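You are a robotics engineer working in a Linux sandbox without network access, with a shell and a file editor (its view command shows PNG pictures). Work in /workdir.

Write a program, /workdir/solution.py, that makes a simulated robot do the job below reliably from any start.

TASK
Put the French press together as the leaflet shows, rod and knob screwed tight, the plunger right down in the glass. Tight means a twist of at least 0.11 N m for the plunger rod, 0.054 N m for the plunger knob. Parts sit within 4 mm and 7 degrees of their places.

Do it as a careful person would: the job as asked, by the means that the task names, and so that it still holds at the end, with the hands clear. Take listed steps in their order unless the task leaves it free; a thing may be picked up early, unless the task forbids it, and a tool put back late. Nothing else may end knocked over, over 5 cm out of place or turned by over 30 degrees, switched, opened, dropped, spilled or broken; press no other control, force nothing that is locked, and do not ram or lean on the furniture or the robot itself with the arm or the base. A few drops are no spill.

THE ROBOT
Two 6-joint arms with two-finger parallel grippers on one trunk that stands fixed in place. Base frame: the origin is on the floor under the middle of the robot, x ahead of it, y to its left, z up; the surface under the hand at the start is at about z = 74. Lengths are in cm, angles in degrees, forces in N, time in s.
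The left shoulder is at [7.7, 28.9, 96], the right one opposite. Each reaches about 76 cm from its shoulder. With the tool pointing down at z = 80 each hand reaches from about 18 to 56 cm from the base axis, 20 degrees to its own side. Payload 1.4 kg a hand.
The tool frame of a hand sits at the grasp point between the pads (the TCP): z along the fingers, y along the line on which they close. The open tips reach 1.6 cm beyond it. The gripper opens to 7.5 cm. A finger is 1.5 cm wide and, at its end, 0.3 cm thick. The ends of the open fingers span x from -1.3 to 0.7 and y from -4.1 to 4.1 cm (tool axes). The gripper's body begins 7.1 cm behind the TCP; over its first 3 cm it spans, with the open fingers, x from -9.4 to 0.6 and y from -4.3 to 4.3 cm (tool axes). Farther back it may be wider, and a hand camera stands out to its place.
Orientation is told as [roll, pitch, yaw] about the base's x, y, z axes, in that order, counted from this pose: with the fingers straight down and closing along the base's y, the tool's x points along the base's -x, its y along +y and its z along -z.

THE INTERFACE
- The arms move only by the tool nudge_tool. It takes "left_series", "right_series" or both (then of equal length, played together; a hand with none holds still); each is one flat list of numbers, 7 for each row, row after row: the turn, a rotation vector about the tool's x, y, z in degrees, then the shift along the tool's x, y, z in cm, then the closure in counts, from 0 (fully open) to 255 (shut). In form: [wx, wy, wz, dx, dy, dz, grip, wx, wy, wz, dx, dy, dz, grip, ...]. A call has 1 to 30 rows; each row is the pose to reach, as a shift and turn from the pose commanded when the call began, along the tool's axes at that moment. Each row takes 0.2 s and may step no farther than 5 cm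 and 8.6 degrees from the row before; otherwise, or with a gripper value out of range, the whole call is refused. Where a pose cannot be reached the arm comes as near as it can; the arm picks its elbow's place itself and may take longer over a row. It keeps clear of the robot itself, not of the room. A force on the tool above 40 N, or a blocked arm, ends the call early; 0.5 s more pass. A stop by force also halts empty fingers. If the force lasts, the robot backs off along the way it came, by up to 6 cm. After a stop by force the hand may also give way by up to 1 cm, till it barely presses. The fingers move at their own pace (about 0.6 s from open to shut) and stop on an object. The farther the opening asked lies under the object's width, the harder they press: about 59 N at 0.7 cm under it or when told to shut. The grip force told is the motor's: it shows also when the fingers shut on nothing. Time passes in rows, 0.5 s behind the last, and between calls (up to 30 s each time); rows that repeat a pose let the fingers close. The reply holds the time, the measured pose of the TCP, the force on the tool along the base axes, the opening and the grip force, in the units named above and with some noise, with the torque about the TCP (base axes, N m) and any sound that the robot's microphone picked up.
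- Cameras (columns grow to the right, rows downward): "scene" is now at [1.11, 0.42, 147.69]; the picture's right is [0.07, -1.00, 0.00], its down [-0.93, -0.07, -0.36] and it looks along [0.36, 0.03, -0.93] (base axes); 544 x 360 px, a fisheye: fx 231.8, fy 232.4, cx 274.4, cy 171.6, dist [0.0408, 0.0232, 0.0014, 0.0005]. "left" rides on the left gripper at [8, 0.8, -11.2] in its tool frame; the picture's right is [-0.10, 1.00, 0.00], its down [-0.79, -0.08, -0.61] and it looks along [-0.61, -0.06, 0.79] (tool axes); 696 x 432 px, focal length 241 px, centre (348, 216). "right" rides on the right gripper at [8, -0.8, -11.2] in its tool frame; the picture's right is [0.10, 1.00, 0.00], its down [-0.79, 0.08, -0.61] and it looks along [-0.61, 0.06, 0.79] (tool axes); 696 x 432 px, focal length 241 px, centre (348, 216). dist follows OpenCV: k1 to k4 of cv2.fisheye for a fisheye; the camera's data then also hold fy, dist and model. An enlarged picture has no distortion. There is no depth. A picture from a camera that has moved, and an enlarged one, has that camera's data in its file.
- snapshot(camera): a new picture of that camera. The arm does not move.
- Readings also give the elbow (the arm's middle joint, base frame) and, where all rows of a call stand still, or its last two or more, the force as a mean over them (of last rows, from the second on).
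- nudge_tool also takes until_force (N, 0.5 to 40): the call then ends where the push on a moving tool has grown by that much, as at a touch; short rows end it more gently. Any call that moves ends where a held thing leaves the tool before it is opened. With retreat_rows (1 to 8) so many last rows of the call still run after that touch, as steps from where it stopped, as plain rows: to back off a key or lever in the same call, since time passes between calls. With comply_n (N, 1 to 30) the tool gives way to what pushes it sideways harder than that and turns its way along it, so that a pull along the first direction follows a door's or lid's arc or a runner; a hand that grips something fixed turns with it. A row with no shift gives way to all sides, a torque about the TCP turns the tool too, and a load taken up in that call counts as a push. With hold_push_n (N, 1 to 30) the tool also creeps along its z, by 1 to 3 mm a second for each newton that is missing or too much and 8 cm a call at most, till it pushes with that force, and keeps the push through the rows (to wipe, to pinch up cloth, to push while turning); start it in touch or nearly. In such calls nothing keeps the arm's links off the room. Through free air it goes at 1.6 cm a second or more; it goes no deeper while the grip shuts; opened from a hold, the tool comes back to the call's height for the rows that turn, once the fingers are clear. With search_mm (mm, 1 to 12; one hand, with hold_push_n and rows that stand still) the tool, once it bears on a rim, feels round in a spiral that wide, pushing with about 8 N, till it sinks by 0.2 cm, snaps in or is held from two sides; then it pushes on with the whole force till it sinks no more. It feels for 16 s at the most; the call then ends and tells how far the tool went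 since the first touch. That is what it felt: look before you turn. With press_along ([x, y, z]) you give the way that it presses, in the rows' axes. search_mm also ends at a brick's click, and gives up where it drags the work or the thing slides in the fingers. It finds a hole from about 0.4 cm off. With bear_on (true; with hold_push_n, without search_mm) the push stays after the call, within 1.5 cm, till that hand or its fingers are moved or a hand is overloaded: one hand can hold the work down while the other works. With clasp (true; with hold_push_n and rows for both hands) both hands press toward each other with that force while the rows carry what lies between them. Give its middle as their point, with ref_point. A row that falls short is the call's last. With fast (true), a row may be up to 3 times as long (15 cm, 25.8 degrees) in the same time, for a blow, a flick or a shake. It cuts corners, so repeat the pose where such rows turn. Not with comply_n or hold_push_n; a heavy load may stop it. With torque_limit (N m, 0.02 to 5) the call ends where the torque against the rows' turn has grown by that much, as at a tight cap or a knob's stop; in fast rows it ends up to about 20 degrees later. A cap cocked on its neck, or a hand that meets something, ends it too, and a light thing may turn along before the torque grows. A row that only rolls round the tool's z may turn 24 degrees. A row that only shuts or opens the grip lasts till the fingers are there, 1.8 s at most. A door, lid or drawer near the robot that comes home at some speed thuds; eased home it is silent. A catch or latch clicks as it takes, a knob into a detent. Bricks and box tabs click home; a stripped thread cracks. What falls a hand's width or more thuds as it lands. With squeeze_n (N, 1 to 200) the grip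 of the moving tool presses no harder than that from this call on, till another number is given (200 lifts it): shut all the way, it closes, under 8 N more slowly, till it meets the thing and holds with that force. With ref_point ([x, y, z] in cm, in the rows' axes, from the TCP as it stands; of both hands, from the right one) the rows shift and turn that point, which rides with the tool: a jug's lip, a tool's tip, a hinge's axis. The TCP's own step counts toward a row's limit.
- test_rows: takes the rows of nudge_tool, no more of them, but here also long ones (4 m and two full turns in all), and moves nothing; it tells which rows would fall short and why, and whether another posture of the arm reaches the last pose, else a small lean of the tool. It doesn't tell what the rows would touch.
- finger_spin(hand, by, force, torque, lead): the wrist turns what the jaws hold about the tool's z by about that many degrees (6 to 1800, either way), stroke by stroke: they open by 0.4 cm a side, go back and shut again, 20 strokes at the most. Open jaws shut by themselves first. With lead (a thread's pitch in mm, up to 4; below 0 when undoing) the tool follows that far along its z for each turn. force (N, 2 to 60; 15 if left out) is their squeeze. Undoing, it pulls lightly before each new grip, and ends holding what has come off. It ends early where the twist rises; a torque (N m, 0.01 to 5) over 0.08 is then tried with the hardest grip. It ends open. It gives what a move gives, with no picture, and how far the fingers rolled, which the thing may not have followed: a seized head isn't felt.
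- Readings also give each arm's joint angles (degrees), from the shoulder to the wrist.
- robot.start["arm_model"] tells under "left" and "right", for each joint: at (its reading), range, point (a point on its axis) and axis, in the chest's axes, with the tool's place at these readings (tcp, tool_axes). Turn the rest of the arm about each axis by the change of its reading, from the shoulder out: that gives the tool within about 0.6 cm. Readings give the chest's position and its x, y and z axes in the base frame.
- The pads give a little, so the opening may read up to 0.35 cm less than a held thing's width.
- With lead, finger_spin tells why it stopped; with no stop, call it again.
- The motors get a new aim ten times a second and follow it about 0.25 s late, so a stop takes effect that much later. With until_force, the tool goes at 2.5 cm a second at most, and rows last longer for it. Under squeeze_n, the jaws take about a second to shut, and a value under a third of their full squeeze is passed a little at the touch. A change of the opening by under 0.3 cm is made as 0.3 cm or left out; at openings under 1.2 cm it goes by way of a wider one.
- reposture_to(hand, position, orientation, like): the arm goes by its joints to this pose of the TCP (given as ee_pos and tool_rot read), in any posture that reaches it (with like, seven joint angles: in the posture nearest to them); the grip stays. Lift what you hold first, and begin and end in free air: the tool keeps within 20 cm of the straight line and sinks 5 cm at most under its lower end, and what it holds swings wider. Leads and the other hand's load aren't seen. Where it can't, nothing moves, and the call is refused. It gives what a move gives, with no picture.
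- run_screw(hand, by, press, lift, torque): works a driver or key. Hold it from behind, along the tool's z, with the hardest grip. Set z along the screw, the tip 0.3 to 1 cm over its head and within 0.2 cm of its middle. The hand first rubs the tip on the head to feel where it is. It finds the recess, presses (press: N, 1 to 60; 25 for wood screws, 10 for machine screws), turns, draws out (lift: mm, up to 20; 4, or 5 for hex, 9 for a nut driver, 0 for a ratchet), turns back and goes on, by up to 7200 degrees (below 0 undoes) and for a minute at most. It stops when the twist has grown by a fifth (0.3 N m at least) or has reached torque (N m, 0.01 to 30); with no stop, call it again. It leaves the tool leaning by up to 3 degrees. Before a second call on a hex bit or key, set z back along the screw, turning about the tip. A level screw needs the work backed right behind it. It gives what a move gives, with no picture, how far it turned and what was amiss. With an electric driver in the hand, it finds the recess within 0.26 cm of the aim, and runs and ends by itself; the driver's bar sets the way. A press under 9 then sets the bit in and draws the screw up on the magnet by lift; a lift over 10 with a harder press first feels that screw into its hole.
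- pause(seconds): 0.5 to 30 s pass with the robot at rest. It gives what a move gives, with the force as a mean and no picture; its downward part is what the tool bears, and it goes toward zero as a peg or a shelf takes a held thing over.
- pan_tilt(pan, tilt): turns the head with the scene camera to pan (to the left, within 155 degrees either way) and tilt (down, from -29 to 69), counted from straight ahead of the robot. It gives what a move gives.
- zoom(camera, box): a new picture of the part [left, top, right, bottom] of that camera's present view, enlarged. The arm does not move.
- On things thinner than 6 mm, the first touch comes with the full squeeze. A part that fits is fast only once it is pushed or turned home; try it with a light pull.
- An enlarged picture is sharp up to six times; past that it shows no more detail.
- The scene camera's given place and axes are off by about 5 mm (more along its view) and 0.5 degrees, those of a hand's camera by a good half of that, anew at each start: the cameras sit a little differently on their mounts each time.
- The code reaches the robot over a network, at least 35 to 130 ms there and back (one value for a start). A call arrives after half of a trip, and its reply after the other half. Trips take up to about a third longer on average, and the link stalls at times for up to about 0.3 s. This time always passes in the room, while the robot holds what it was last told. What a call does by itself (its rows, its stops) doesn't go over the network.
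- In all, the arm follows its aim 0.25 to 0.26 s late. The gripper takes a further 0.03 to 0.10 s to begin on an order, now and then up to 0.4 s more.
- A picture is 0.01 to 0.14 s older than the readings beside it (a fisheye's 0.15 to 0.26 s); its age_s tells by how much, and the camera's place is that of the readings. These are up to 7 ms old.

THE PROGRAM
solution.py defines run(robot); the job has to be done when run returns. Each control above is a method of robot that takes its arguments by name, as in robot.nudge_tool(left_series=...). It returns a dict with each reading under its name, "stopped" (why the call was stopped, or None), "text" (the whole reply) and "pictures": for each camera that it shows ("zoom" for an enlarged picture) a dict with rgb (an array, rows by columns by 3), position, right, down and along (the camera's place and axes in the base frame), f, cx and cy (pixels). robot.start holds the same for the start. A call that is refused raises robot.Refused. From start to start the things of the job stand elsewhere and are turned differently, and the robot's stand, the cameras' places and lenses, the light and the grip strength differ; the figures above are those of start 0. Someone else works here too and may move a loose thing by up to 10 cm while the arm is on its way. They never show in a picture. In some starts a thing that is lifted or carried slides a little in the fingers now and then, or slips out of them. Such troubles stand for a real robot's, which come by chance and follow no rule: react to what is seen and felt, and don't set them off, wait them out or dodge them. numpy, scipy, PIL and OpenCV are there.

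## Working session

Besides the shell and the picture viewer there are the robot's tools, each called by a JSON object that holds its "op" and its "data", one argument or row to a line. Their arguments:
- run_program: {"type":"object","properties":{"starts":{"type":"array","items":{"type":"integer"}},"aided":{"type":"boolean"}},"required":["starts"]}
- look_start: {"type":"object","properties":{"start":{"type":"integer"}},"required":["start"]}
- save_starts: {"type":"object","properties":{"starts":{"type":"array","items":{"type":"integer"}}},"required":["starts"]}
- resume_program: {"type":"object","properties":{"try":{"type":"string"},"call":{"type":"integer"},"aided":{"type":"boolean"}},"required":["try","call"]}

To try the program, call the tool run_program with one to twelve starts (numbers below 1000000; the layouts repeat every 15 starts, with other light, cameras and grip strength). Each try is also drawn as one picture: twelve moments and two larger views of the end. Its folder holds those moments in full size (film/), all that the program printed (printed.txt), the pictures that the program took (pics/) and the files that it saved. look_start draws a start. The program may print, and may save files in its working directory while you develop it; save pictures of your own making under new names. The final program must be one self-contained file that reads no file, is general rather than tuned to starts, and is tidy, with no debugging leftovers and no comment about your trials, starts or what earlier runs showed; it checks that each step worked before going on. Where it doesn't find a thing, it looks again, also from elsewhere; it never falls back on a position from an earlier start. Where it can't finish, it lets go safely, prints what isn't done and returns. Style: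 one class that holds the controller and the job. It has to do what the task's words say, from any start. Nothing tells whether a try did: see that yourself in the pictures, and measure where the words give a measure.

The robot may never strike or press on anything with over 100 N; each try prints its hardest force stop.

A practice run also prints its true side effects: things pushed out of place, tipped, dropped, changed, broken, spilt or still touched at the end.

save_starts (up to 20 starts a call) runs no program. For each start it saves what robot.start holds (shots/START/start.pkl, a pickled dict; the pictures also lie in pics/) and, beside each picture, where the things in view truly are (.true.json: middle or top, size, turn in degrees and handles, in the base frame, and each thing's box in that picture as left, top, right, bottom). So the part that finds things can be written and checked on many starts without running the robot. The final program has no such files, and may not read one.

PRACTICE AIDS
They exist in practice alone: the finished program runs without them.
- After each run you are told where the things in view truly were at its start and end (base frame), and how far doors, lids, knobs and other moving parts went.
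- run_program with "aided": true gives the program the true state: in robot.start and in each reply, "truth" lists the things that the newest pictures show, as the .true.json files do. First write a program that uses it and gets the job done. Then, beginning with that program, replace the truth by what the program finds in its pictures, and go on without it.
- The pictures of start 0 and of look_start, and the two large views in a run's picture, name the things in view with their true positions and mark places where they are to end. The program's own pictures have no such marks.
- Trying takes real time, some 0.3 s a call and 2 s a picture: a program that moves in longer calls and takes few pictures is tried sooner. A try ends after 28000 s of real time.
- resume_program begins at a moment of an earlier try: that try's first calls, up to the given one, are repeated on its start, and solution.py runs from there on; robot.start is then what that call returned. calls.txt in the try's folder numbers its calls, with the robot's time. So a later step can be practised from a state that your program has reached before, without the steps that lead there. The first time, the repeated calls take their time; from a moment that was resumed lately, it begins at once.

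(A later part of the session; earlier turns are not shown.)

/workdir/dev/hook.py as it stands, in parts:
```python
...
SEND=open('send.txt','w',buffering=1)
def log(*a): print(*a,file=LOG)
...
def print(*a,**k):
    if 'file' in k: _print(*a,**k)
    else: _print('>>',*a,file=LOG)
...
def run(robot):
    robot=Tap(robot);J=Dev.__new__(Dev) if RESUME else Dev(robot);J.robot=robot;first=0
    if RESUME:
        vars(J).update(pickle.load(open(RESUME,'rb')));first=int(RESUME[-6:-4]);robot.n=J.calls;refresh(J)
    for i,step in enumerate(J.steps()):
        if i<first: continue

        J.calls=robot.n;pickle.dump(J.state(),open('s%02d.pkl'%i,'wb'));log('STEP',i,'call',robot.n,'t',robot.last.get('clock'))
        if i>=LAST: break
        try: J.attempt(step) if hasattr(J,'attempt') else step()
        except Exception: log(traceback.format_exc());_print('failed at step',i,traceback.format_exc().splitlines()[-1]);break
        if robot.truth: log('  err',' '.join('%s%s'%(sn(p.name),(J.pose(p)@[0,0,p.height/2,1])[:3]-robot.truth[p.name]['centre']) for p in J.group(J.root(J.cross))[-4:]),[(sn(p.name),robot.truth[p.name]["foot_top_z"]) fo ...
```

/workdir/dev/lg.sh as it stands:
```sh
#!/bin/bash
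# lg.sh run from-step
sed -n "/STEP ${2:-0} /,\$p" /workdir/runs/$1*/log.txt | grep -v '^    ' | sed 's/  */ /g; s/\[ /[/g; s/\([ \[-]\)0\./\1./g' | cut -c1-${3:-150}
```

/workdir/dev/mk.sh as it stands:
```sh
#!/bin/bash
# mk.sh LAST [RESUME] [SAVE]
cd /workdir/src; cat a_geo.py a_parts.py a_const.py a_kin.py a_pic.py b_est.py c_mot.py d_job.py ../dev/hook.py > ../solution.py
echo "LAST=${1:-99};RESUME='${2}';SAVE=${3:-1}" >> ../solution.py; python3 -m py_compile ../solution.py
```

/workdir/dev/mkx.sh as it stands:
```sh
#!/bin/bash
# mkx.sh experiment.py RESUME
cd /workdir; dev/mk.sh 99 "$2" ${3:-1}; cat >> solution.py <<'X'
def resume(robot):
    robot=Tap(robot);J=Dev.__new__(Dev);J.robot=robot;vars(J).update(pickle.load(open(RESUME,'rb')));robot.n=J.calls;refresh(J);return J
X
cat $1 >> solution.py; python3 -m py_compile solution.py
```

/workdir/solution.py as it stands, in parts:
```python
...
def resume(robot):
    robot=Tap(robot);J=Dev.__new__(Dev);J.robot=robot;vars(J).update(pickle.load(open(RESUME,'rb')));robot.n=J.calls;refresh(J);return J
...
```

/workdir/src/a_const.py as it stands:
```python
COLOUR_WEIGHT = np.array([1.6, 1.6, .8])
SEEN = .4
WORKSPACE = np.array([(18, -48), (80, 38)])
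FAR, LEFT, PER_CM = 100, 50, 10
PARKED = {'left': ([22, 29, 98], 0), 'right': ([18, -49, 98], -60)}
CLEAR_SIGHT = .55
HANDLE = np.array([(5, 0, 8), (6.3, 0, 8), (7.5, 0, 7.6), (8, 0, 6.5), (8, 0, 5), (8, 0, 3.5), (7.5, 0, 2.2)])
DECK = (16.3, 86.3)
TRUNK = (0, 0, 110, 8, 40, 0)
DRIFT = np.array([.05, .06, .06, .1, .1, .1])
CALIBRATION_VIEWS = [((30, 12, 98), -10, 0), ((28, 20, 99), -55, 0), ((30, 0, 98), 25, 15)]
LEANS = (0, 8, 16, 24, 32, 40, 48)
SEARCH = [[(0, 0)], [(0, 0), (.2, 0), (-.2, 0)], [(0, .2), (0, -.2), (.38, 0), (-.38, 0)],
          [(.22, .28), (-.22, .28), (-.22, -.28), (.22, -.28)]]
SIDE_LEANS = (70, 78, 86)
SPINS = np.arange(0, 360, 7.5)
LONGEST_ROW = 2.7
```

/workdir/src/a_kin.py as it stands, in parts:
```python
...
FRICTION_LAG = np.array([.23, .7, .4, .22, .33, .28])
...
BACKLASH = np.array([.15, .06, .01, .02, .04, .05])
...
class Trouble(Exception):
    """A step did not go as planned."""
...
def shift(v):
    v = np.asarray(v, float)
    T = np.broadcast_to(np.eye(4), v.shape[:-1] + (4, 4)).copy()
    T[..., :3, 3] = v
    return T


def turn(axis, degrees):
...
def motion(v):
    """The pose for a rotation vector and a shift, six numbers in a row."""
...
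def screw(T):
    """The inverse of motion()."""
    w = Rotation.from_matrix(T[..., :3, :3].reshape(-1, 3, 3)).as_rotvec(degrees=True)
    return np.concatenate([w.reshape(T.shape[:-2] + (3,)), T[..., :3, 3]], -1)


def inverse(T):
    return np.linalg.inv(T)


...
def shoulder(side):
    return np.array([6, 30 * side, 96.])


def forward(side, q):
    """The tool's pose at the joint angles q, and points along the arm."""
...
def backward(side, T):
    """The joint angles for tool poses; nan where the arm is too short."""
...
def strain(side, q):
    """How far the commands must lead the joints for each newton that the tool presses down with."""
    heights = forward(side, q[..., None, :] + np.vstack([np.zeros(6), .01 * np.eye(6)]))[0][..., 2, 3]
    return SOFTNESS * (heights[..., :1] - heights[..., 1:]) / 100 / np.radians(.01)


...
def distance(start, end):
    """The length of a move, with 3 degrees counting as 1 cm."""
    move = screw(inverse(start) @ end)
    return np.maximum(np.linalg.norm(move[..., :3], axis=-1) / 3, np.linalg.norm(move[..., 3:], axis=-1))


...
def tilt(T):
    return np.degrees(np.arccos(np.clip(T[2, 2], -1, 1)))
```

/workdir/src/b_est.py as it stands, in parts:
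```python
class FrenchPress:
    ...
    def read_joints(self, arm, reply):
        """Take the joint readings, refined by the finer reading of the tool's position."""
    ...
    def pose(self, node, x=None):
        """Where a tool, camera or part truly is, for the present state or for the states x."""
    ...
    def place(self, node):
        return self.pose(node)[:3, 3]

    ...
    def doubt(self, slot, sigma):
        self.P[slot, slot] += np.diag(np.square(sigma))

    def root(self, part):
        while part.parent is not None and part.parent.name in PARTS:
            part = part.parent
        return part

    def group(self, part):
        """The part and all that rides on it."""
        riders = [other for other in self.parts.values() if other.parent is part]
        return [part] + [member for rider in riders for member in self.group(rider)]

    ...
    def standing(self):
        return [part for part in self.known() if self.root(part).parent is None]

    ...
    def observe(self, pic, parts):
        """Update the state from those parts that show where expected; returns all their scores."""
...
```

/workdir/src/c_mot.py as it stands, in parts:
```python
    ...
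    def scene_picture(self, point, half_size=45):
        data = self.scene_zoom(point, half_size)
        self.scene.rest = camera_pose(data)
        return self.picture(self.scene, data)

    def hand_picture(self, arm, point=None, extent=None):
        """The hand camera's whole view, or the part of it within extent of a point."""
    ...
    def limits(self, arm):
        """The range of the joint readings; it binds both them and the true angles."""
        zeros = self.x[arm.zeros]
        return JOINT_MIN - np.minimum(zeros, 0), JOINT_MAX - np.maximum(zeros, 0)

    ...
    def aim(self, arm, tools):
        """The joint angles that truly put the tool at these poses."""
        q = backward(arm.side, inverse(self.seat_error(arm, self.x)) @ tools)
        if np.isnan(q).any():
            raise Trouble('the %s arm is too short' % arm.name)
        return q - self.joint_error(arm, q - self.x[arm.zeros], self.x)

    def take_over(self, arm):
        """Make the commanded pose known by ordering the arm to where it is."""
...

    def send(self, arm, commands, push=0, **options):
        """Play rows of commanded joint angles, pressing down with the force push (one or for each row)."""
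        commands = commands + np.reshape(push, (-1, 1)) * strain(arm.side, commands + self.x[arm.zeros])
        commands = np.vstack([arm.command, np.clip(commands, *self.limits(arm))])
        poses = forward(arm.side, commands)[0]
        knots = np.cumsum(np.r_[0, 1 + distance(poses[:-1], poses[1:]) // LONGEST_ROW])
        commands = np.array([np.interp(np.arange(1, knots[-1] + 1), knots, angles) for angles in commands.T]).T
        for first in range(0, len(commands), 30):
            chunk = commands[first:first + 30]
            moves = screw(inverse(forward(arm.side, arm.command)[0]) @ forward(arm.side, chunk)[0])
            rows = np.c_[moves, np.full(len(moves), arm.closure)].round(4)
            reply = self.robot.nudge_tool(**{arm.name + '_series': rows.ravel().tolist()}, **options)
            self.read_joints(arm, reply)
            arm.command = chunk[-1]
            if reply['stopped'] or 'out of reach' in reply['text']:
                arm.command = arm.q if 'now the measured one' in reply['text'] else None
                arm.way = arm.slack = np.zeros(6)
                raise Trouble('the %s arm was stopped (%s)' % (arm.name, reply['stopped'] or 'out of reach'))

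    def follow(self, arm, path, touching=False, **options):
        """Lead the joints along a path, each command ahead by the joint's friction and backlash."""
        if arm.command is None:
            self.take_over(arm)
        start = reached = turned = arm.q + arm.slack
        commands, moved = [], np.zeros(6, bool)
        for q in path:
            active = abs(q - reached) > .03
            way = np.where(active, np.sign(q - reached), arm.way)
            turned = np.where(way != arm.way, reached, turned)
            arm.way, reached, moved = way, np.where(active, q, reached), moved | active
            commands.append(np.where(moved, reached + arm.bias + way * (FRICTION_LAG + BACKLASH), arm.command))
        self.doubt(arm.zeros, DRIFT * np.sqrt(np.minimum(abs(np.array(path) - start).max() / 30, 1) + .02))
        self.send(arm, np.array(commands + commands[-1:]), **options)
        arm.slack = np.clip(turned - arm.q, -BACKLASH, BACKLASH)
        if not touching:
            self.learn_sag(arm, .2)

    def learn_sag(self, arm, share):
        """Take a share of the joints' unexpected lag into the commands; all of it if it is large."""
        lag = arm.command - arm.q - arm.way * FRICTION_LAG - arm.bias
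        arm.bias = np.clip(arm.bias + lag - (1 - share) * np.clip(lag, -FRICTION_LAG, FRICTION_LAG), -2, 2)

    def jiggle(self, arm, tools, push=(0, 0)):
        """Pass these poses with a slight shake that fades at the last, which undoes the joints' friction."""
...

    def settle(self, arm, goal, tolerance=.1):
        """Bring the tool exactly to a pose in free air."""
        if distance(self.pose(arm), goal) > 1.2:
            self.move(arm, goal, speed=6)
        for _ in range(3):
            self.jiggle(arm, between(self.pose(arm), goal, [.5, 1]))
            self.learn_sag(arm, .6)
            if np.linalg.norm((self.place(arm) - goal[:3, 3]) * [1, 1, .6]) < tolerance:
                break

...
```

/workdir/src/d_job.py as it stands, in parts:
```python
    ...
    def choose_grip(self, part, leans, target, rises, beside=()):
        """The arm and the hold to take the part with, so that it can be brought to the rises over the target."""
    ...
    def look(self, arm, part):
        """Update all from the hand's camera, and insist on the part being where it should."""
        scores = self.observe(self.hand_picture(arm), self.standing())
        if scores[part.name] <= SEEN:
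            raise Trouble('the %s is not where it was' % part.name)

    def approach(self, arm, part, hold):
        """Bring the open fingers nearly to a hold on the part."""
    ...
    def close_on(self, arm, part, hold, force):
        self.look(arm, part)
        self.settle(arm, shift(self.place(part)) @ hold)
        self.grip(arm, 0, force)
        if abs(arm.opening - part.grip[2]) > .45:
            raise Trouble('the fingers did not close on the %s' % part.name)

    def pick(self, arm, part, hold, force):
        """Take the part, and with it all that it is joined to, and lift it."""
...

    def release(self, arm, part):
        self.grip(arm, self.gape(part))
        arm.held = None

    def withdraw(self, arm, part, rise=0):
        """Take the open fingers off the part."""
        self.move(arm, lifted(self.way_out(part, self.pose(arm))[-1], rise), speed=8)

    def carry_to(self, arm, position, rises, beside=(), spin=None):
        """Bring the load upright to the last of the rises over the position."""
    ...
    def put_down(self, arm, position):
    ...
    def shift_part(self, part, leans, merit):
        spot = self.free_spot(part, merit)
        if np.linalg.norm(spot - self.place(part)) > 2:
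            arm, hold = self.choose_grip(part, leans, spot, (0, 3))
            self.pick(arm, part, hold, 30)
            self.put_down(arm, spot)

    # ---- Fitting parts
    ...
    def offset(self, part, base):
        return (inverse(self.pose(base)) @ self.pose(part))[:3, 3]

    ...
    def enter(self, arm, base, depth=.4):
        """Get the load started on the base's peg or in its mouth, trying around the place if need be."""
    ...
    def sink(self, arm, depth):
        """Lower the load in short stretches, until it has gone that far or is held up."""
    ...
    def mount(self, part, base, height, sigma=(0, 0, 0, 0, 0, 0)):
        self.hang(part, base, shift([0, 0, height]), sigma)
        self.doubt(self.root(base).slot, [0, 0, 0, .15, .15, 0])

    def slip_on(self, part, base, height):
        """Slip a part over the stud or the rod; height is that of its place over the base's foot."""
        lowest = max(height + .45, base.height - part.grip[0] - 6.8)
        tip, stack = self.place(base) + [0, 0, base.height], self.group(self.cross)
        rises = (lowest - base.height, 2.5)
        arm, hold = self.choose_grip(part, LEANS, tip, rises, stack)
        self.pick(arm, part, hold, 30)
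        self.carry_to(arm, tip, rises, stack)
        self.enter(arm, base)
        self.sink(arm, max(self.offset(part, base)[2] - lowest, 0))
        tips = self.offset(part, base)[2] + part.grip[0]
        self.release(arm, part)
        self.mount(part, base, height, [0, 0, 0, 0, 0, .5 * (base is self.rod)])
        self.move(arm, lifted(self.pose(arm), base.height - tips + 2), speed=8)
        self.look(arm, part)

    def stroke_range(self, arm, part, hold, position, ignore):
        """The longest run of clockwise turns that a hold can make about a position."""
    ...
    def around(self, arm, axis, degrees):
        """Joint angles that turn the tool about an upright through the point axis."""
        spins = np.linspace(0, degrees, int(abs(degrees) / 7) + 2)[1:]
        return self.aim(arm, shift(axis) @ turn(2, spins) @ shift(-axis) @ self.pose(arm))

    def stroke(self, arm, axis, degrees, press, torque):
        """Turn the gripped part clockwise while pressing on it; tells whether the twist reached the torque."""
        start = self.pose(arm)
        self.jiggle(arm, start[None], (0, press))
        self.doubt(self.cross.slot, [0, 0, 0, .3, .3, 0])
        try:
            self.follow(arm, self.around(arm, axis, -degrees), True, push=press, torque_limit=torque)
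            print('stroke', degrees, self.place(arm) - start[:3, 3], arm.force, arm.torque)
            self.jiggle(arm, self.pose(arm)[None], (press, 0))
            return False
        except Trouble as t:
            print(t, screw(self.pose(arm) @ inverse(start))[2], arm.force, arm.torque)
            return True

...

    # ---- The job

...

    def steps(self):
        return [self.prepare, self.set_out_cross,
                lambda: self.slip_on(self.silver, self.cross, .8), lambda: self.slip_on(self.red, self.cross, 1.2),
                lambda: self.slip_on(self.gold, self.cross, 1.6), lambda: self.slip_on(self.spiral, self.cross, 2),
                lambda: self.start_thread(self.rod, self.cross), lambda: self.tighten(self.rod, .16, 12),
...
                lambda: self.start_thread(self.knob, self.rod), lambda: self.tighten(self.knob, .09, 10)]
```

```bash
cd /workdir; sed -n '15,23p' runs/029_start0/calls.txt >/dev/null; grep -n 'c37[5-9]\|c38[0-9]\|c39[0-9]' runs/029_start0/send.txt | cut -c1-170; cat > dev/ex11.py <<'X'
def run(robot):
    J=resume(robot);robot=J.robot;part=J.knob;arm=J.left
    hold=J.hold(part,8);spins = J.stroke_range(arm, part, hold, J.place(part), J.group(J.cross) + J.arms);hold=turn(2,spins[0])@hold
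    J.read_joints(arm,robot.start);arm.command=None
    def yaws():
        J.doubt(J.cross.slot,[0,0,0,.6,.6,0]);J.observe(J.scene_picture(J.place(J.cross)),J.standing());J.observe(J.hand_picture(arm),J.standing())
        k,a,b=[robot.truth[n]['yaw'] for n in('plunger knob','plunger rod','cross plate')]
        return b,(a-b)%360,(k-a)%360,[(robot.truth[n]['yaw']-b)%360 for n in('silver mesh','red spacer','gold mesh','spiral plate')],robot.truth['plunger knob']['centre']
    def go(press,limit,sweep,rate):
        J.close_on(arm,part,hold,200)
        start=J.pose(arm);J.jiggle(arm,np.array([start]*3),(0,press));t0=arm.torque.copy();f0=arm.force.copy();ax=J.place(part)
        path=J.aim(arm,shift(ax)@turn(2,np.linspace(0,-sweep,int(sweep/rate)+2)[1:])@shift(-ax)@start)
        try:
            J.follow(arm,path,True,push=press,torque_limit=limit);r='ran';lag=arm.command-arm.q
        except Trouble as t: r=str(t).split('stopped')[-1][:12];lag=None
        log('X',press,limit,r,'turned',screw(J.pose(arm)@inverse(start))[2].round(1),'lag',lag,'F',f0[2],arm.force,'T',t0[2],arm.torque[2])
        if lag is not None: J.jiggle(arm,np.array([J.pose(arm)]*3),(press,0))
        J.release(arm,part);log('X    yaws',*yaws())
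        J.follow(arm,J.around(arm,J.place(part),-screw(J.pose(arm)@inverse(start))[2]))
        return lag is None
    for press,limit,rate in ((25,.12,6),(25,.16,6),(25,.16,6),(25,.2,6),(32,.25,3),(32,.3,3),(38,.35,3),(38,.4,3),(38,1,6),(38,1,6),(38,1,6)):
        go(press,limit,30,rate)
X
dev/mkx.sh dev/ex11.py /workdir/runs/037_start0/s50.pkl 0
```

```text
10:c376 l n9 dq [ 0.36  0.5   0.11  1.4  -0.49  0.7 ] lag [-0.27 -0.42 -0.29 -1.11  0.56 -0.69] F [ 0.3 -1.6 16. ] z 77.51
11:c377 l n6 dq [-2.19 -0.1  -0.8  -0.4  -5.7  -4.4 ] lag [ -7.69   2.78 -10.58  23.41 -22.35 -25.2 ] F [-1.2  1.6  3.1] z 78.25 stopped in row 3 (left hand): the torque 
12:c378 l n2 dq [ 0.01 -0.01 -0.02  0.69 -0.01  0.2 ] lag [-0.01  0.01  0.02 -0.69  0.01 -0.2 ] F [0.  1.1 0.2] z 78.07
13:c380 l n2 dq [ 2.57 -0.35  0.83 -1.48  6.31  5.  ] lag [-0.03 -0.47  0.46 -0.54 -0.08 -0.23] F [ 1.6 -1.   0.1] z 78.13
14:c382 l n10 dq [ 0.05 -0.14 -0.82  1.58  0.88 -0.99] lag [-0.13  0.02  0.45 -1.41 -0.41 -0.35] F [ 0.8 -0.4  0.8] z 78.11
15:c383 l n10 dq [-0.13  0.02  0.79 -1.3  -0.08 -0.  ] lag [-0.04 -0.06  0.09 -1.29 -0.48 -0.39] F [ 0.   1.1 -0.2] z 78.12
16:c384 l n10 dq [ 0.23 -0.12 -0.3   0.8  -0.21  0.  ] lag [-0.22 -0.01  0.26 -2.06 -0.37 -0.43] F [ 0.9  0.8 -0.3] z 78.10
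17:c385 l n2 dq [-0.03 -0.05  0.03  0.02 -0.09 -0.  ] lag [-0.19  0.04  0.23 -2.08 -0.29 -0.42] F [-0.3 -0.2 -0.3] z 78.12
18:c387 l n9 dq [ 0.24  0.44  0.28  1.38 -0.82  0.41] lag [-0.4  -0.45 -0.06 -3.35  0.44 -0.81] F [ 1.5 -0.8 15.1] z 77.30
19:c388 l n6 dq [ -9.86   2.51 -11.08  21.62 -28.02 -30.  ] lag [-0.35  0.19  0.02 -0.9  -0.1  -0.49] F [-1.5 -0.4 20.7] z 77.27
20:c389 l n9 dq [-0.05 -0.49  0.1  -1.8  -0.28 -0.  ] lag [ 0.04  0.41  0.13 -0.2  -0.06 -0.35] F [0.2 0.8 2.4] z 77.92
21:c390 l n2 dq [-0.01 -0.01 -0.01  0.09 -0.1  -0.1 ] lag [ 0.05  0.42  0.14 -0.29  0.03 -0.24] F [-0.5  0.8  2.9] z 77.92
22:c392 l n6 dq [  9.98  -2.12  11.18 -22.82  29.71  29.5 ] lag [ 0.12 -0.74  0.71 -2.01  0.04 -0.05] F [ 1.6 -0.8  0.1] z 78.18
23:c394 l n10 dq [-0.08  0.02 -0.41  0.6  -0.01  0.3 ] lag [-0.16 -0.35  0.38 -2.04 -0.34 -0.39] F [ 0.8  0.6 -1.3] z 78.11
24:c395 l n10 dq [ 0.13 -0.38  0.33  0.11  0.19  0.1 ] lag [-0.29 -0.17  0.14 -2.22 -0.52 -0.5 ] F [ 0.2 -0.4 -0.4] z 78.17
25:c396 l n10 dq [ 0.01 -0.03 -0.03  0.28  0.09 -0.1 ] lag [-0.39 -0.12  0.07 -2.5  -0.71 -0.47] F [-0.6  0.6 -0.4] z 78.12
26:c397 l n2 dq [-0.    0.01 -0.07  0.01 -0.    0.  ] lag [-0.39 -0.13  0.13 -2.52 -0.71 -0.47] F [ 0.7 -0.1  0.9] z 78.14
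27:c399 l n9 dq [ 0.44  0.29  0.29  1.7  -0.48  0.79] lag [-0.77 -0.44 -0.17 -3.7  -0.13 -1.26] F [-0.3 -0.1 17.1] z 77.30
```

{"op": "resume_program", "data": {
  "try": "037_start0",
  "call": 684,
  "aided": true
}}

```text
start 0: the program ran to its end; ended at 1786 s after 120 calls; force stops 0; side effects: none; picture: runs/038_start0/film.png
truly, at the start (base frame, cm): press frame middle [45.4, -16.9, 78.4], turned -138.0 degrees; glass beaker middle [62.4, -31.6, 80.1], turned 131.0 degrees; cross plate middle [56.6, -0.8, 75.8], turned 88.0 degrees; silver mesh middle [49.7, 19.9, 76.2], turned -79.0 degrees; red spacer middle [51.4, 11.0, 76.2], turned -79.0 degrees; gold mesh middle [40.9, 18.1, 76.2], turned -79.0 degrees; spiral plate middle [42.6, 9.3, 76.3], turned -79.0 degrees; splash guard middle [27.0, 4.1, 75.2], turned 120.0 degrees; copper lid middle [25.8, -19.7, 75.3], turned -129.0 degrees; guide bush middle [54.9, -9.7, 74.4], turned -10.0 degrees; plunger rod middle [57.0, 16.7, 83.1], turned -169.0 degrees; plunger knob middle [33.6, -7.2, 75.5], turned 25.0 degrees; drying board middle [48.6, 15.1, 75.3], turned -79.0 degrees; press leaflet middle [73.5, 6.4, 87.3], turned -87.0 degrees
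truly, at the end (base frame, cm): press frame middle [45.4, -16.9, 78.4], turned -138.0 degrees; glass beaker middle [62.4, -31.6, 80.1], turned 131.0 degrees; cross plate middle [39.1, -0.3, 75.8], turned -153.0 degrees; silver mesh middle [39.1, -0.3, 75.0], turned -150.0 degrees; red spacer middle [39.1, -0.3, 75.4], turned -2.0 degrees; gold mesh middle [39.1, -0.3, 75.8], turned -41.0 degrees; spiral plate middle [39.2, -0.3, 76.3], turned -66.0 degrees; splash guard middle [39.1, -0.2, 79.0], turned -133.0 degrees; copper lid middle [39.2, -0.2, 80.6], turned -37.0 degrees; guide bush middle [39.1, -0.2, 82.4], turned 152.0 degrees; plunger rod middle [39.1, -0.3, 84.9], turned -51.0 degrees; plunger knob middle [39.1, -0.3, 93.9], turned -175.0 degrees; price sign middle [28.0, -57.0, 77.0], turned -86.0 degrees; drying board middle [48.6, 15.0, 75.3], turned -79.0 degrees; slate middle [44.0, -56.0, 74.7], turned -90.0 degrees; press leaflet middle [73.5, 6.4, 87.3], turned -87.0 degrees
```

```bash
cd /workdir; grep -v '^  settle\|^  o\|the torque grew' runs/038_start0/log.txt | cut -c1-200
```

```text
X 25 0.12  in row 6 (l turned -23.3 lag None F 21.8 [ 0.9 -0.9  4.3] T -0.03 -0.01
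X    yaws 28.0 128.0 236.0 [3.0, 152.0, 114.0, 90.0] [34.4, -0.2, 93.9]
X 25 0.16  in row 3 (l turned -9.4 lag None F 23.2 [ 0.3 -0.6  3.2] T -0.07 -0.01
X    yaws 26.0 121.0 236.0 [3.0, 151.0, 114.0, 89.0] [34.3, -0.3, 93.9]
X 25 0.16  in row 3 (l turned -9.3 lag None F 21.1 [-0.5 -0.9  3.5] T -0.06 -0.02
X    yaws 18.0 120.0 235.0 [3.0, 151.0, 114.0, 89.0] [34.4, -0.5, 93.9]
X 25 0.2  in row 3 (l turned -6.4 lag None F 22.0 [ 1.  -2.   4.6] T -0.05 -0.03
X    yaws 15.0 116.0 236.0 [3.0, 152.0, 114.0, 89.0] [34.2, -0.8, 93.9]
X 32 0.25  in row 9 (l turned -18.4 lag None F 27.4 [ 1.5 -1.4  7.2] T 0.0 0.02
X    yaws 1.0 112.0 236.0 [3.0, 152.0, 114.0, 89.0] [34.6, -1.1, 93.9]
X 32 0.3 ran turned -27.9 lag [ 0.32  7.54  3.83  0.3   1.91 -1.72] F 26.6 [-0.3 -0.3 27.4] T -0.03 0.22
X    yaws -23.0 109.0 235.0 [3.0, 151.0, 113.0, 88.0] [35.4, -1.1, 93.9]
X 38 0.35 ran turned -27.7 lag [ 0.2   9.49  4.28  0.1   2.24 -1.99] F 30.6 [-0.5 -0.3 32.7] T -0.09 0.31
X    yaws -46.0 105.0 236.0 [2.0, 151.0, 113.0, 87.0] [36.0, -0.9, 93.9]
X 38 0.4 ran turned -27.5 lag [ 0.26  9.35  4.81  0.28  2.48 -2.1 ] F 33.2 [-0.4  1.8 31.7] T -0.02 0.28
X    yaws -71.0 103.0 236.0 [2.0, 150.0, 112.0, 87.0] [36.7, -0.9, 93.9]
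X 38 1 ran turned -28.0 lag [ 0.26  9.45  4.59 -0.06  2.21 -1.73] F 31.2 [-1.5  1.4 31.4] T -0.05 0.28
X    yaws -98.0 103.0 236.0 [3.0, 151.0, 113.0, 87.0] [37.2, -0.5, 93.9]
X 38 1 ran turned -27.7 lag [ 0.34  9.51  4.71  0.17  2.7  -1.99] F 30.9 [-1.  -0.3 34.2] T -0.04 0.3
X    yaws -124.0 102.0 235.0 [2.0, 150.0, 112.0, 86.0] [37.9, -0.6, 93.9]
X 38 1 ran turned -28.4 lag [ 0.49  9.59  4.35  0.71  2.36 -0.92] F 29.4 [-1.4  3.6 32.4] T -0.05 0.02
X    yaws -153.0 102.0 236.0 [3.0, 151.0, 112.0, 87.0] [39.1, -0.3, 93.9]
```

```bash
cd /workdir; python3 - <<'X'
p='src/d_job.py';s=open(p).read()
a=s.index("    def stroke(self");b=s.index("    # ---- The job")
s=s[:a]+'''    def stroke(self, arm, part, degrees, press, torque=None):
        """Turn the gripped part clockwise while pressing on it; tells whether the twist reached the torque."""
        start, axis = self.pose(arm), self.place(part)
        self.jiggle(arm, np.array([start] * (1 + press // 10)), (0, press))
        stopped = self.follow(arm, self.around(arm, axis, -degrees), True, push=press, torque_limit=torque)
        print('stroke', degrees, press, stopped, self.place(arm) - start[:3, 3], arm.force, arm.torque)
        if not stopped:
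            self.jiggle(arm, np.array([self.pose(arm)] * (1 + press // 10)), (press, 0))
        self.doubt(self.cross.slot, np.array([0, 0, 0, 1, 1, 0]) * (.2 + .012 * press))
        return stopped

    def start_thread(self, part, base):
        """Set the part on the threaded end of the base and give it a first turn."""
        tip, stack = self.place(base) + [0, 0, base.height], self.group(self.cross)
        arm = self.take(part, LEANS[2:], tip, (0, 2.5), stack, 200)
        spins = self.stroke_range(arm, part, inverse(self.pose(part)) @ self.pose(arm), tip, stack + [part])
        self.carry_to(arm, tip, (0, 2.5), stack, spins[0])
        self.enter(arm, base, .25)
        self.stroke(arm, base, spins[0] - spins[-1], 4)
        height = self.offset(part, base)[2]
        self.release(arm, part)
        self.mount(part, base, height, [1, 1, 0, 0, 0, .1])
        self.look(arm, part)
        print('started', self.offset(part, base), tilt(self.pose(part)))
        self.withdraw(arm, part)

    def choose_stroke(self, part, leans):
        """The arm, the first hold and the angle of the longest stroke that turns the part where it stands."""
        choices = []
        for arm in self.arms:
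            for lean in leans:
                hold = self.hold(part, lean)
                spins = self.stroke_range(arm, part, hold, self.place(part), self.group(self.cross) + self.arms)
                if len(spins) > 2:
                    choices.append((len(spins) - .2 * lean, arm, turn(2, spins[0]) @ hold, spins[0] - spins[-1]))
        if not choices:
            raise Trouble('there is no room to turn the %s' % part.name)
        return max(choices, key=lambda choice: choice[0])[1:]

    def screw_home(self, part, seat, twists):
        """Turn the part until each of the twists, pairs of press and torque, has been felt."""
        arm, hold, sweep = self.choose_stroke(part, LEANS[:4])
        self.approach(arm, part, hold)
        felt = turned = 0
        while felt < len(twists):
            if turned > 11 * 360:
                raise Trouble('the %s does not come tight' % part.name)
            self.settle(arm, self.pose(arm))
            self.close_on(arm, part, hold, 200)
            start, angle = self.pose(arm), min(sweep, 45) if felt else sweep
            felt = felt + 1 if self.stroke(arm, part, angle, *twists[felt]) else 0
            self.release(arm, part)
            self.doubt(part.slot, [.2, .2, 0, 0, 0, .05])
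            self.look(arm, part)
            print('at', self.offset(part, part.parent), tilt(self.pose(part)))
            turned += max(angle, 90)
            if self.offset(part, part.parent)[2] > seat + .35:
                felt = 0
            if felt < len(twists):
                back = screw(start @ inverse(self.pose(arm)))[2]
                self.follow(arm, self.around(arm, self.place(part), (back + 30) % 360 - 30))
        self.mount(part, part.parent, seat)
        self.withdraw(arm, part)

    def tighten_rod(self):
        """The fingers slip on the thin rod, so its socket is turned until the whole stack turns on the table."""
        socket = Record(**{**vars(self.rod), 'grip': SOCKET_GRIP})
        arm, hold, sweep = self.choose_stroke(socket, [55])
        self.approach(arm, socket, hold)
        self.close_on(arm, socket, hold, 200)
        self.stroke(arm, socket, min(sweep, 30), 21)
        self.release(arm, socket)
        self.look(arm, socket)
        self.withdraw(arm, socket)

    def plunge(self):
        """Put the plunger into the glass and push it right down."""
        rim, knob = self.place(self.glass) + [0, 0, self.glass.height], self.offset(self.knob, self.cross)
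        rises = (GLASS_FLOOR - self.glass.height, 2.5)
        arm = self.take(self.knob, LEANS[3:], rim + knob, rises, [self.glass], 200)
        self.carry_to(arm, rim, rises, [self.glass])
        self.enter(arm, self.glass)
        self.sink(arm, self.offset(self.cross, self.glass)[2] - GLASS_FLOOR + .3)
        print('in', self.offset(self.cross, self.glass))
        self.release(arm, self.knob)
        self.mount(self.cross, self.glass, GLASS_FLOOR, [0, 0, 0, 0, 0, .3])
        for part, height in (self.guard, 11), (self.lid, 12.45), (self.bush, 15.15):
            self.mount(part, self.glass, height)
        self.look(arm, self.knob)
        self.withdraw(arm, self.knob)

    def frame_glass(self):
        rim, rises = self.place(self.frame) + [0, 0, self.frame.height], (FRAME_FLOOR - self.frame.height, 2.5)
        arm = self.take(self.glass, SIDE_LEANS, rim, rises, [self.frame], 40)
        self.carry_to(arm, rim, rises, [self.frame])
        self.enter(arm, self.frame)
        self.sink(arm, self.offset(self.glass, self.frame)[2] - FRAME_FLOOR + .3)
        print('in', self.offset(self.glass, self.frame))
        self.release(arm, self.glass)
        self.mount(self.glass, self.frame, FRAME_FLOOR, [0, 0, 0, 0, 0, .3])
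        self.withdraw(arm, self.glass)
        self.look(arm, self.glass)

'''+s[b:]
s=s.replace('''        spins = np.linspace(0, degrees, int(abs(degrees) / 7) + 2)[1:]''','''        spins = np.linspace(0, degrees, max(int(abs(degrees) / 7), 10) + 2)[1:]''')
s=s.replace('''        arm, hold = self.choose_grip(part, LEANS, tip, rises, stack)
        self.pick(arm, part, hold, 30)
''','''        arm = self.take(part, LEANS, tip, rises, stack)
''')
s=s.replace('''            arm, hold = self.choose_grip(part, leans, spot, (0, 3))
            self.pick(arm, part, hold, 30)
            self.put_down(arm, spot)
''','''            self.put_down(self.take(part, leans, spot, (0, 3)), spot)
''')
s=s.replace('''    def release(self''','''    def take(self, part, leans, target, rises, beside=(), force=30):
        """Get the part into the hand that can bring it to the rises over the target; returns that arm."""
        for arm in self.arms:
            if arm.held is self.root(part):
                return arm
        arm, hold = self.choose_grip(part, leans, target, rises, beside)
        if arm is None:
            raise Trouble('the %s is out of reach' % part.name)
        self.pick(arm, part, hold, force)
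        return arm

    def release(self''')
a=s.index("                lambda: self.start_thread(self.rod")
s=s[:a]+'''                lambda: self.start_thread(self.rod, self.cross), lambda: self.screw_home(self.rod, 2.55, [(12, .06)]),
                self.tighten_rod,
                lambda: self.slip_on(self.guard, self.rod, 1.25), lambda: self.slip_on(self.lid, self.rod, 2.7),
                lambda: self.slip_on(self.bush, self.rod, 5.4),
                lambda: self.start_thread(self.knob, self.rod),
                lambda: self.screw_home(self.knob, 15.85, [(8, .06), (26, .16), (26, .16)]),
                lambda: self.shift_part(self.glass, LEANS[2:] + (56, 64), self.near), self.plunge, self.frame_glass]
'''
s=s.replace('''    def steps(self):''','''    def near(self, places):
        reach = np.min([np.linalg.norm(places[:, :2] - shoulder(side)[:2], axis=1) for side in (1, -1)], 0)
        return -.5 * np.maximum(abs(reach - 40) - 5, 0) - .5 * np.maximum(32 - places[:, 0], 0)

    def steps(self):''')
open(p,'w').write(s)
open('src/a_const.py','a').write('SOCKET_GRIP = (.5, 1, 1.6)\nGLASS_FLOOR, FRAME_FLOOR = .3, .3\n')
p='src/a_const.py';s=open(p).read();open(p,'w').write(s.replace("(70, 78, 86)","(72, 66, 78)"))
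p='src/c_mot.py';s=open(p).read()
a=s.index("    def send(self");b=s.index("    def learn_sag")
s=s[:a]+'''    def play(self, arm, moves, **options):
        """Send rows to the arm; tells whether a torque limit ended them. Any other stop is a Trouble."""
        rows = np.c_[moves, np.full(len(moves), arm.closure)].round(4)
        options = {name: value for name, value in options.items() if value is not None}
        reply = self.robot.nudge_tool(**{arm.name + '_series': rows.ravel().tolist()}, **options)
        self.read_joints(arm, reply)
        if reply['stopped'] or 'out of reach' in reply['text']:
            arm.command, arm.way, arm.slack = None, np.zeros(6), np.zeros(6)
            if 'torque grew' not in (reply['stopped'] or ''):
                raise Trouble('the %s arm was stopped (%s)' % (arm.name, reply['stopped'] or 'out of reach'))
        return bool(reply['stopped'])

    def send(self, arm, commands, push=0, torque_limit=None):
        """Play commanded joint angles, pressing down with the force push (one or for each of them)."""
        commands = commands + np.reshape(push, (-1, 1)) * strain(arm.side, commands + self.x[arm.zeros])
        commands = np.vstack([arm.command, np.clip(commands, *self.limits(arm))])
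        poses = forward(arm.side, commands)[0]
        knots = np.cumsum(np.r_[0, 1 + distance(poses[:-1], poses[1:]) // LONGEST_ROW])
        commands = np.array([np.interp(np.arange(1, knots[-1] + 1), knots, angles) for angles in commands.T]).T
        for first in range(0, len(commands), 30):
            chunk = commands[first:first + 30]
            moves = screw(inverse(forward(arm.side, arm.command)[0]) @ forward(arm.side, chunk)[0])
            if self.play(arm, moves, torque_limit=torque_limit):
                return True
            arm.command = chunk[-1]
        return False

    def follow(self, arm, path, touching=False, **options):
        """Lead the joints along a path, each command ahead by the joint's friction and backlash."""
        if arm.command is None:
            self.take_over(arm)
        start = reached = turned = arm.q + arm.slack
        commands, moved = [], np.zeros(6, bool)
        for q in path:
            active = abs(q - reached) > .03
            way = np.where(active, np.sign(q - reached), arm.way)
            turned = np.where(way != arm.way, reached, turned)
            arm.way, reached, moved = way, np.where(active, q, reached), moved | active
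            commands.append(np.where(moved, reached + arm.bias + way * (FRICTION_LAG + BACKLASH), arm.command))
        self.doubt(arm.zeros, DRIFT * np.sqrt(np.minimum(abs(np.array(path) - start).max() / 30, 1) + .02))
        stopped = self.send(arm, np.array(commands + commands[-1:]), **options)
        arm.slack = np.clip(turned - arm.q, -BACKLASH, BACKLASH)
        if not touching:
            self.learn_sag(arm, .2)
        return stopped

'''+s[b:]
s=s.replace('''        if arm.command is None:
            self.take_over(arm)
        self.send(arm, np.tile(arm.command, (2, 1)), **({'squeeze_n': force} if force else {}))
''','''        self.play(arm, np.zeros((2, 6)), squeeze_n=force)
''')
open(p,'w').write(s)
p='src/d_job.py';s=open(p).read()
s=s.replace("            self.settle(arm, self.pose(arm))\n","")
open(p,'w').write(s)
p='dev/hook.py';s=open(p).read()
a=s.index("    def send(s");b=s.index("    def settle(s")
s=s[:a]+'''    def play(s,arm,moves,**k):
        q=arm.q.copy();c=arm.command
        try: return super().play(arm,moves,**k)
        finally:
            x=[l for l in s.robot.last['text'].splitlines() if not l.startswith(('clock','left_','right_','chest','head','left joints','right joints'))]
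            lag=backward(arm.side,forward(arm.side,c)[0]@motion(moves[-1]))-arm.q if c is not None else None
            print('c%d %s n%d'%(s.robot.n,arm.name[0],len(moves)),'dq',arm.q-q,'lag',lag,'F',arm.force,'z %.2f w %.2f'%(s.place(arm)[2],arm.opening),*x,file=SEND)
            if x and 'torque grew' not in x[0]: log('  c%d'%s.robot.n,*x)
'''+s[b:]
s=s.replace("for p in J.group(J.root(J.cross))[-2:]])","for p in J.group(J.root(J.cross))[-2:]],'rel',[(robot.truth[a]['yaw']-robot.truth[b]['yaw'])%360 for a,b in(('plunger rod','cross plate'),('plunger knob','plunger rod'))])")
open(p,'w').write(s)
X
cp runs/035_start0/s12.pkl runs/035_start0/s13.pkl; dev/mk.sh 16 /workdir/runs/035_start0/s13.pkl 1
```

```text
(no output)
```

{"op": "resume_program", "data": {
  "try": "035_start0",
  "call": 510,
  "aided": true
}}

```text
start 0: the program ran to its end; ended at 2198 s after 444 calls; force stops 0; side effects: none; picture: runs/039_start0/film.png
truly, at the start (base frame, cm): press frame middle [45.4, -16.9, 78.4], turned -138.0 degrees; glass beaker middle [62.4, -31.6, 80.1], turned 131.0 degrees; cross plate middle [56.6, -0.8, 75.8], turned 88.0 degrees; silver mesh middle [49.7, 19.9, 76.2], turned -79.0 degrees; red spacer middle [51.4, 11.0, 76.2], turned -79.0 degrees; gold mesh middle [40.9, 18.1, 76.2], turned -79.0 degrees; spiral plate middle [42.6, 9.3, 76.3], turned -79.0 degrees; splash guard middle [27.0, 4.1, 75.2], turned 120.0 degrees; copper lid middle [25.8, -19.7, 75.3], turned -129.0 degrees; guide bush middle [54.9, -9.7, 74.4], turned -10.0 degrees; plunger rod middle [57.0, 16.7, 83.1], turned -169.0 degrees; plunger knob middle [33.6, -7.2, 75.5], turned 25.0 degrees; drying board middle [48.6, 15.1, 75.3], turned -79.0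 degrees; press leaflet middle [73.5, 6.4, 87.3], turned -87.0 degrees
truly, at the end (base frame, cm): press frame middle [45.4, -16.9, 78.4], turned -138.0 degrees; glass beaker middle [41.0, -40.1, 80.1], turned 117.0 degrees; cross plate middle [41.0, -40.1, 76.2], turned -21.0 degrees; silver mesh middle [41.0, -40.1, 75.4], turned -18.0 degrees; red spacer middle [41.0, -40.1, 75.8], turned 130.0 degrees; gold mesh middle [41.0, -40.1, 76.2], turned 93.0 degrees; spiral plate middle [41.0, -40.1, 76.7], turned 68.0 degrees; splash guard middle [40.9, -40.1, 86.2], turned 25.0 degrees; copper lid middle [41.0, -40.1, 87.8], turned 121.0 degrees; guide bush middle [41.0, -40.2, 89.6], turned -29.0 degrees; plunger rod middle [41.0, -40.1, 85.3], turned 96.0 degrees; plunger knob middle [41.0, -40.1, 94.3], turned -28.0 degrees; slate middle [44.0, -56.0, 74.7], turned -90.0 degrees; price sign middle [28.0, -57.0, 77.0], turned -86.0 degrees; drying board middle [48.6, 15.0, 75.3], turned -79.0 degrees
```

```bash
cd /workdir; dev/lg.sh 039 13 200 | grep -v 'settle\|^ o' | tail -n +24
```

```text
>> stroke 157.5 8 False [.15 .33 -.24] [-.9 .8 7.6] [.13 .22 .04]
>> at [. . 16.14] .7028354987165566
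>> stroke 157.5 8 False [.22 .26 -.23] [-1.6 .3 7. ] [.03 .03 .02]
>> at [. . 16.1] .7042494546353849
>> stroke 157.5 8 True [.1 .22 .01] [.9 -1.8 2.5] [.05 .03 -.03]
>> at [. . 16.08] .4430090275217992
>> stroke 45 26 True [-.1 .09 -.1 ] [1.4 -1.7 3.7] [.11 .03 .01]
>> at [. . 16.04] .571570505328842
>> stroke 45 26 True [-.15 .04 -.09] [-.1 . 1.9] [.05 .02 -.01]
>> at [. . 15.99] .9351329525990678
 err gua[-.44 -.03 .06] lid[-.33 -.03 .07] bus[-.33 -.03 .05] kno[-.41 -.05 .1 ] [('bus', [82.0, 82.9]), ('kno', [92.4, 95.4])] rel [118.0, 235.0]
STEP 14 call 672 t 1587.0
 pick right glass beaker lean 32 q [-1. 50. 66. 32. 93. 6.]
 route l 2 [22. 29. 98.] .1s
 route r 3 [62. -32. 89.] .1s
 width 6.53 28.6
 route r 2 [40. -40. 88.] .1s
 err gua[-.48 -.04 .06] lid[-.38 -.04 .07] bus[-.37 -.05 .05] kno[-.45 -.06 .1 ] [('bus', [82.0, 82.9]), ('kno', [92.4, 95.4])] rel [118.0, 235.0]
STEP 15 call 691 t 1631.3
 pick right plunger knob lean 24 q [47. 16. 94. 47. 94. 9.]
 route r 2 [33. -1. 99.] .1s
 width 2.51 59.2
 route r 2 [41. -40. 110.] .2s
>> enter (0, 0) [.9 -.03 .12] [-1. -.1 .4]
>> enter (0, 0) [1.07 -.46 .2 ] [-1.1 .2 -.9]
>> enter (0.2, 0) [.83 -.32 .26] [-1. 1.2 .1]
>> enter (-.2, 0) [1.39 -.44 .36] [.2 -.7 -.9]
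>> enter (0, .2) [1.06 -.41 .04] [-1.4 -.3 1.3]
>> enter (0, -.2) [1.08 -.69 .23] [1.1 -.5 1.1]
>> enter (0.38, 0) [.81 -.52 .37] [.2 -.8 .2]
>> enter (-.38, 0) [1.87 -.91 .55] [.8 .6 -.2]
>> enter (0.22, .28) [1.08 -.34 .03] [-.4 .3 -1.1]
>> enter (-.22, .28) [1.43 -.24 .14] [.1 -1.2 -.7]
>> enter (-.22, -.28) [1.16 -.86 .32] [-.9 -.6 -.5]
>> enter (0.22, -.28) [.75 -.79 .44] [-.1 .7 .6]
>> trouble the cross plate does not go onto the glass beaker
 route r 3 [18. -49. 98.] .1s
 route r 3 [40. -40. 109.] .1s
>> enter (0, 0) [.92 -.3 -.01] [.6 -.9 -.3]
>> enter (0, 0) [.71 -.31 -.03] [-.4 -.2 2.1]
>> enter (0.2, 0) [.97 -.18 .09] [.7 -1.2 .4]
>> enter (-.2, 0) [1.13 -.53 .22] [-.6 -1.3 -1.1]
>> enter (0, .2) [.94 -.23 -.08] [-.3 -.2 1.6]
>> enter (0, -.2) [.8 -.47 .03] [.1 .4 -.2]
>> enter (0.38, 0) [.65 -.4 .14] [1. -.5 . ]
>> enter (-.38, 0) [1.25 -.82 .18] [-.1 1.5 .3]
>> enter (0.22, .28) [.84 .12 -.02] [-1.5 .2 -1.7]
>> enter (-.22, .28) [1.41 -.05 -. ] [-.3 -.6 -.6]
>> enter (-.22, -.28) [1.13 -.66 .14] [-.7 .6 -.4]
>> enter (0.22, -.28) [.68 -.45 .26] [-.5 .9 .1]
>> trouble the cross plate does not go onto the glass beaker
 route r 2 [18. -49. 98.] .1s
 route r 3 [40. -40. 109.] .1s
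>> enter (0, 0) [.57 -.29 -.32] [-1.1 -.4 -1.7]
>> enter (0, 0) [.52 -.28 -.18] [-.1 .4 -.3]
>> enter (0.2, 0) [.58 -.26 -.13] [.9 .9 . ]
>> enter (-.2, 0) [.97 -.34 -.09] [.1 .3 -1.2]
>> enter (0, .2) [1.11 -.14 -.06] [.8 .3 1.3]
>> enter (0, -.2) [.76 -.59 . ] [. .1 -.4]
>> enter (0.38, 0) [.47 -.12 .07] [1. .6 -.2]
>> enter (-.38, 0) [1.4 -.59 .1 ] [.6 -.2 .3]
>> enter (0.22, .28) [.98 -.08 .04] [-.6 -.5 -.3]
>> enter (-.22, .28) [1.08 -.13 .05] [-1. . .6]
>> enter (-.22, -.28) [1.01 -.58 .11] [.4 .5 .2]
>> enter (0.22, -.28) [.67 -.6 .26] [-.7 .8 .8]
>> trouble the cross plate does not go onto the glass beaker
 route r 3 [18. -49. 98.] .1s
 route r 3 [40. -40. 110.] .1s
>> enter (0, 0) [.4 -.22 -.63] [1.2 . -2.2]
>> sink 1.4465076000440327 [-.02 -.08 .14] [.5 -.2 -1.6]
>> sink 2.8930152000880653 [-.04 -.02 .06] [-.7 -.2 -2.9]
>> sink 4.339522800132098 [.09 -.16 .33] [-.7 . -1.9]
>> sink 5.786030400176131 [.1 -.18 .42] [2. -.9 . ]
>> sink 7.232538000220163 [.16 -.19 .39] [-.3 .4 -.3]
>> sink 8.679045600264196 [.12 -.12 .35] [-.8 .9 -2.3]
>> sink 10.125553200308229 [.12 -.09 .33] [.1 .9 -1.7]
>> sink 11.572060800352261 [.15 -.17 .67] [-1.5 -.2 .4]
>> in [.95 -.51 .68]
 err kno[-.43 .09 .11] gua[-.37 .12 .01] lid[-.47 .12 .01] bus[-.47 .22 .01] [('lid', [86.5, 89.2]), ('bus', [89.2, 90.1])] rel [117.0, 236.0]
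STEP 16 call 954 t 2197.5
```

```bash
cd /workdir; dev/lg.sh 039 15 170 | head -30; ls runs/039_start0/s*.pkl
```

```text
STEP 15 call 691 t 1631.3
 pick right plunger knob lean 24 q [47. 16. 94. 47. 94. 9.]
 route r 2 [33. -1. 99.] .1s
 o173 c695 r f240 rod77 lid78 bus88 kno76 fra76 | .3 .15
 settle [.01 -.09 -.07] 1
 o174 c698 r f240 rod80 gua63 lid77 bus89 kno75 fra76 | .1 .02
 settle [-.07 -.07 -.03] 2
 width 2.51 59.2
 route r 2 [41. -40. 110.] .2s
 o175 c705 r f240 fra84 | .1 .03 held [-. -. . . .]
 o176 c705 r f240 rod83 gua85 lid76 bus89 kno76 | .0 .01 held [.18 -.25 -.06 .09 .1 ]
 settle [.06 -.04 .09] 3
 o177 c710 r f962 spi84 rod90 gua76 lid65 bus82 gla84 | .1 .05 held [.02 -.11 .02 -. .03]
 o178 c710 s f1132 cro80 sil73 red86 gol76 spi73 rod82 gua79 lid69 bus86 kno84 gla56 | .1 .07 held [-.01 .12 -.01 . -.02]
 settle [.04 .01 -.12] 1
 o179 c713 r f962 spi82 rod90 gua76 lid64 bus81 gla84 | .0 .02 held [.01 -.03 . -. .01]
 o180 c713 s f1133 cro81 sil73 red83 gol79 spi74 rod83 gua77 lid69 bus86 kno84 gla58 | .0 .01 held [. -.01 . . -. ]
>> enter (0, 0) [.9 -.03 .12] [-1. -.1 .4]
 settle [.07 .04 . ] 4
 o181 c721 r f962 spi54 rod89 gua78 lid32 bus37 gla64 | .0 .04 held [.31 .68 -.26 .11 .01]
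 o182 c721 s f1132 cro80 sil77 red85 gol75 spi75 rod77 gua81 lid69 bus84 kno54 gla53 | .5 .19 held [-.04 .42 -.06 -.01 .04]
 settle [.07 .01 .05] 1
 o183 c724 r f962 spi51 rod87 gua80 lid37 bus34 gla72 | .1 .05 held [.09 -.09 .03 .02 .02]
 o184 c724 s f1133 cro81 sil74 red87 gol76 spi71 rod78 gua79 lid70 bus86 kno77 gla53 | .1 .04 held [-.01 .26 -.04 -. .05]
 settle [.02 .02 .04] 1
 o185 c727 r f962 spi57 rod88 gua78 lid40 bus36 gla68 | .0 .03 held [.08 .22 -.06 .02 .03]
 o186 c727 s f1133 cro80 sil71 red84 gol77 spi70 rod82 gua79 lid69 bus87 kno85 gla53 | .0 .02 held [-.01 -.02 -. -. .01]
>> enter (0, 0) [1.07 -.46 .2 ] [-1.1 .2 -.9]
>> enter (0.2, 0) [.83 -.32 .26] [-1. 1.2 .1]
>> enter (-.2, 0) [1.39 -.44 .36] [.2 -.7 -.9]
runs/039_start0/s13.pkl
runs/039_start0/s14.pkl
runs/039_start0/s15.pkl
runs/039_start0/s16.pkl
```

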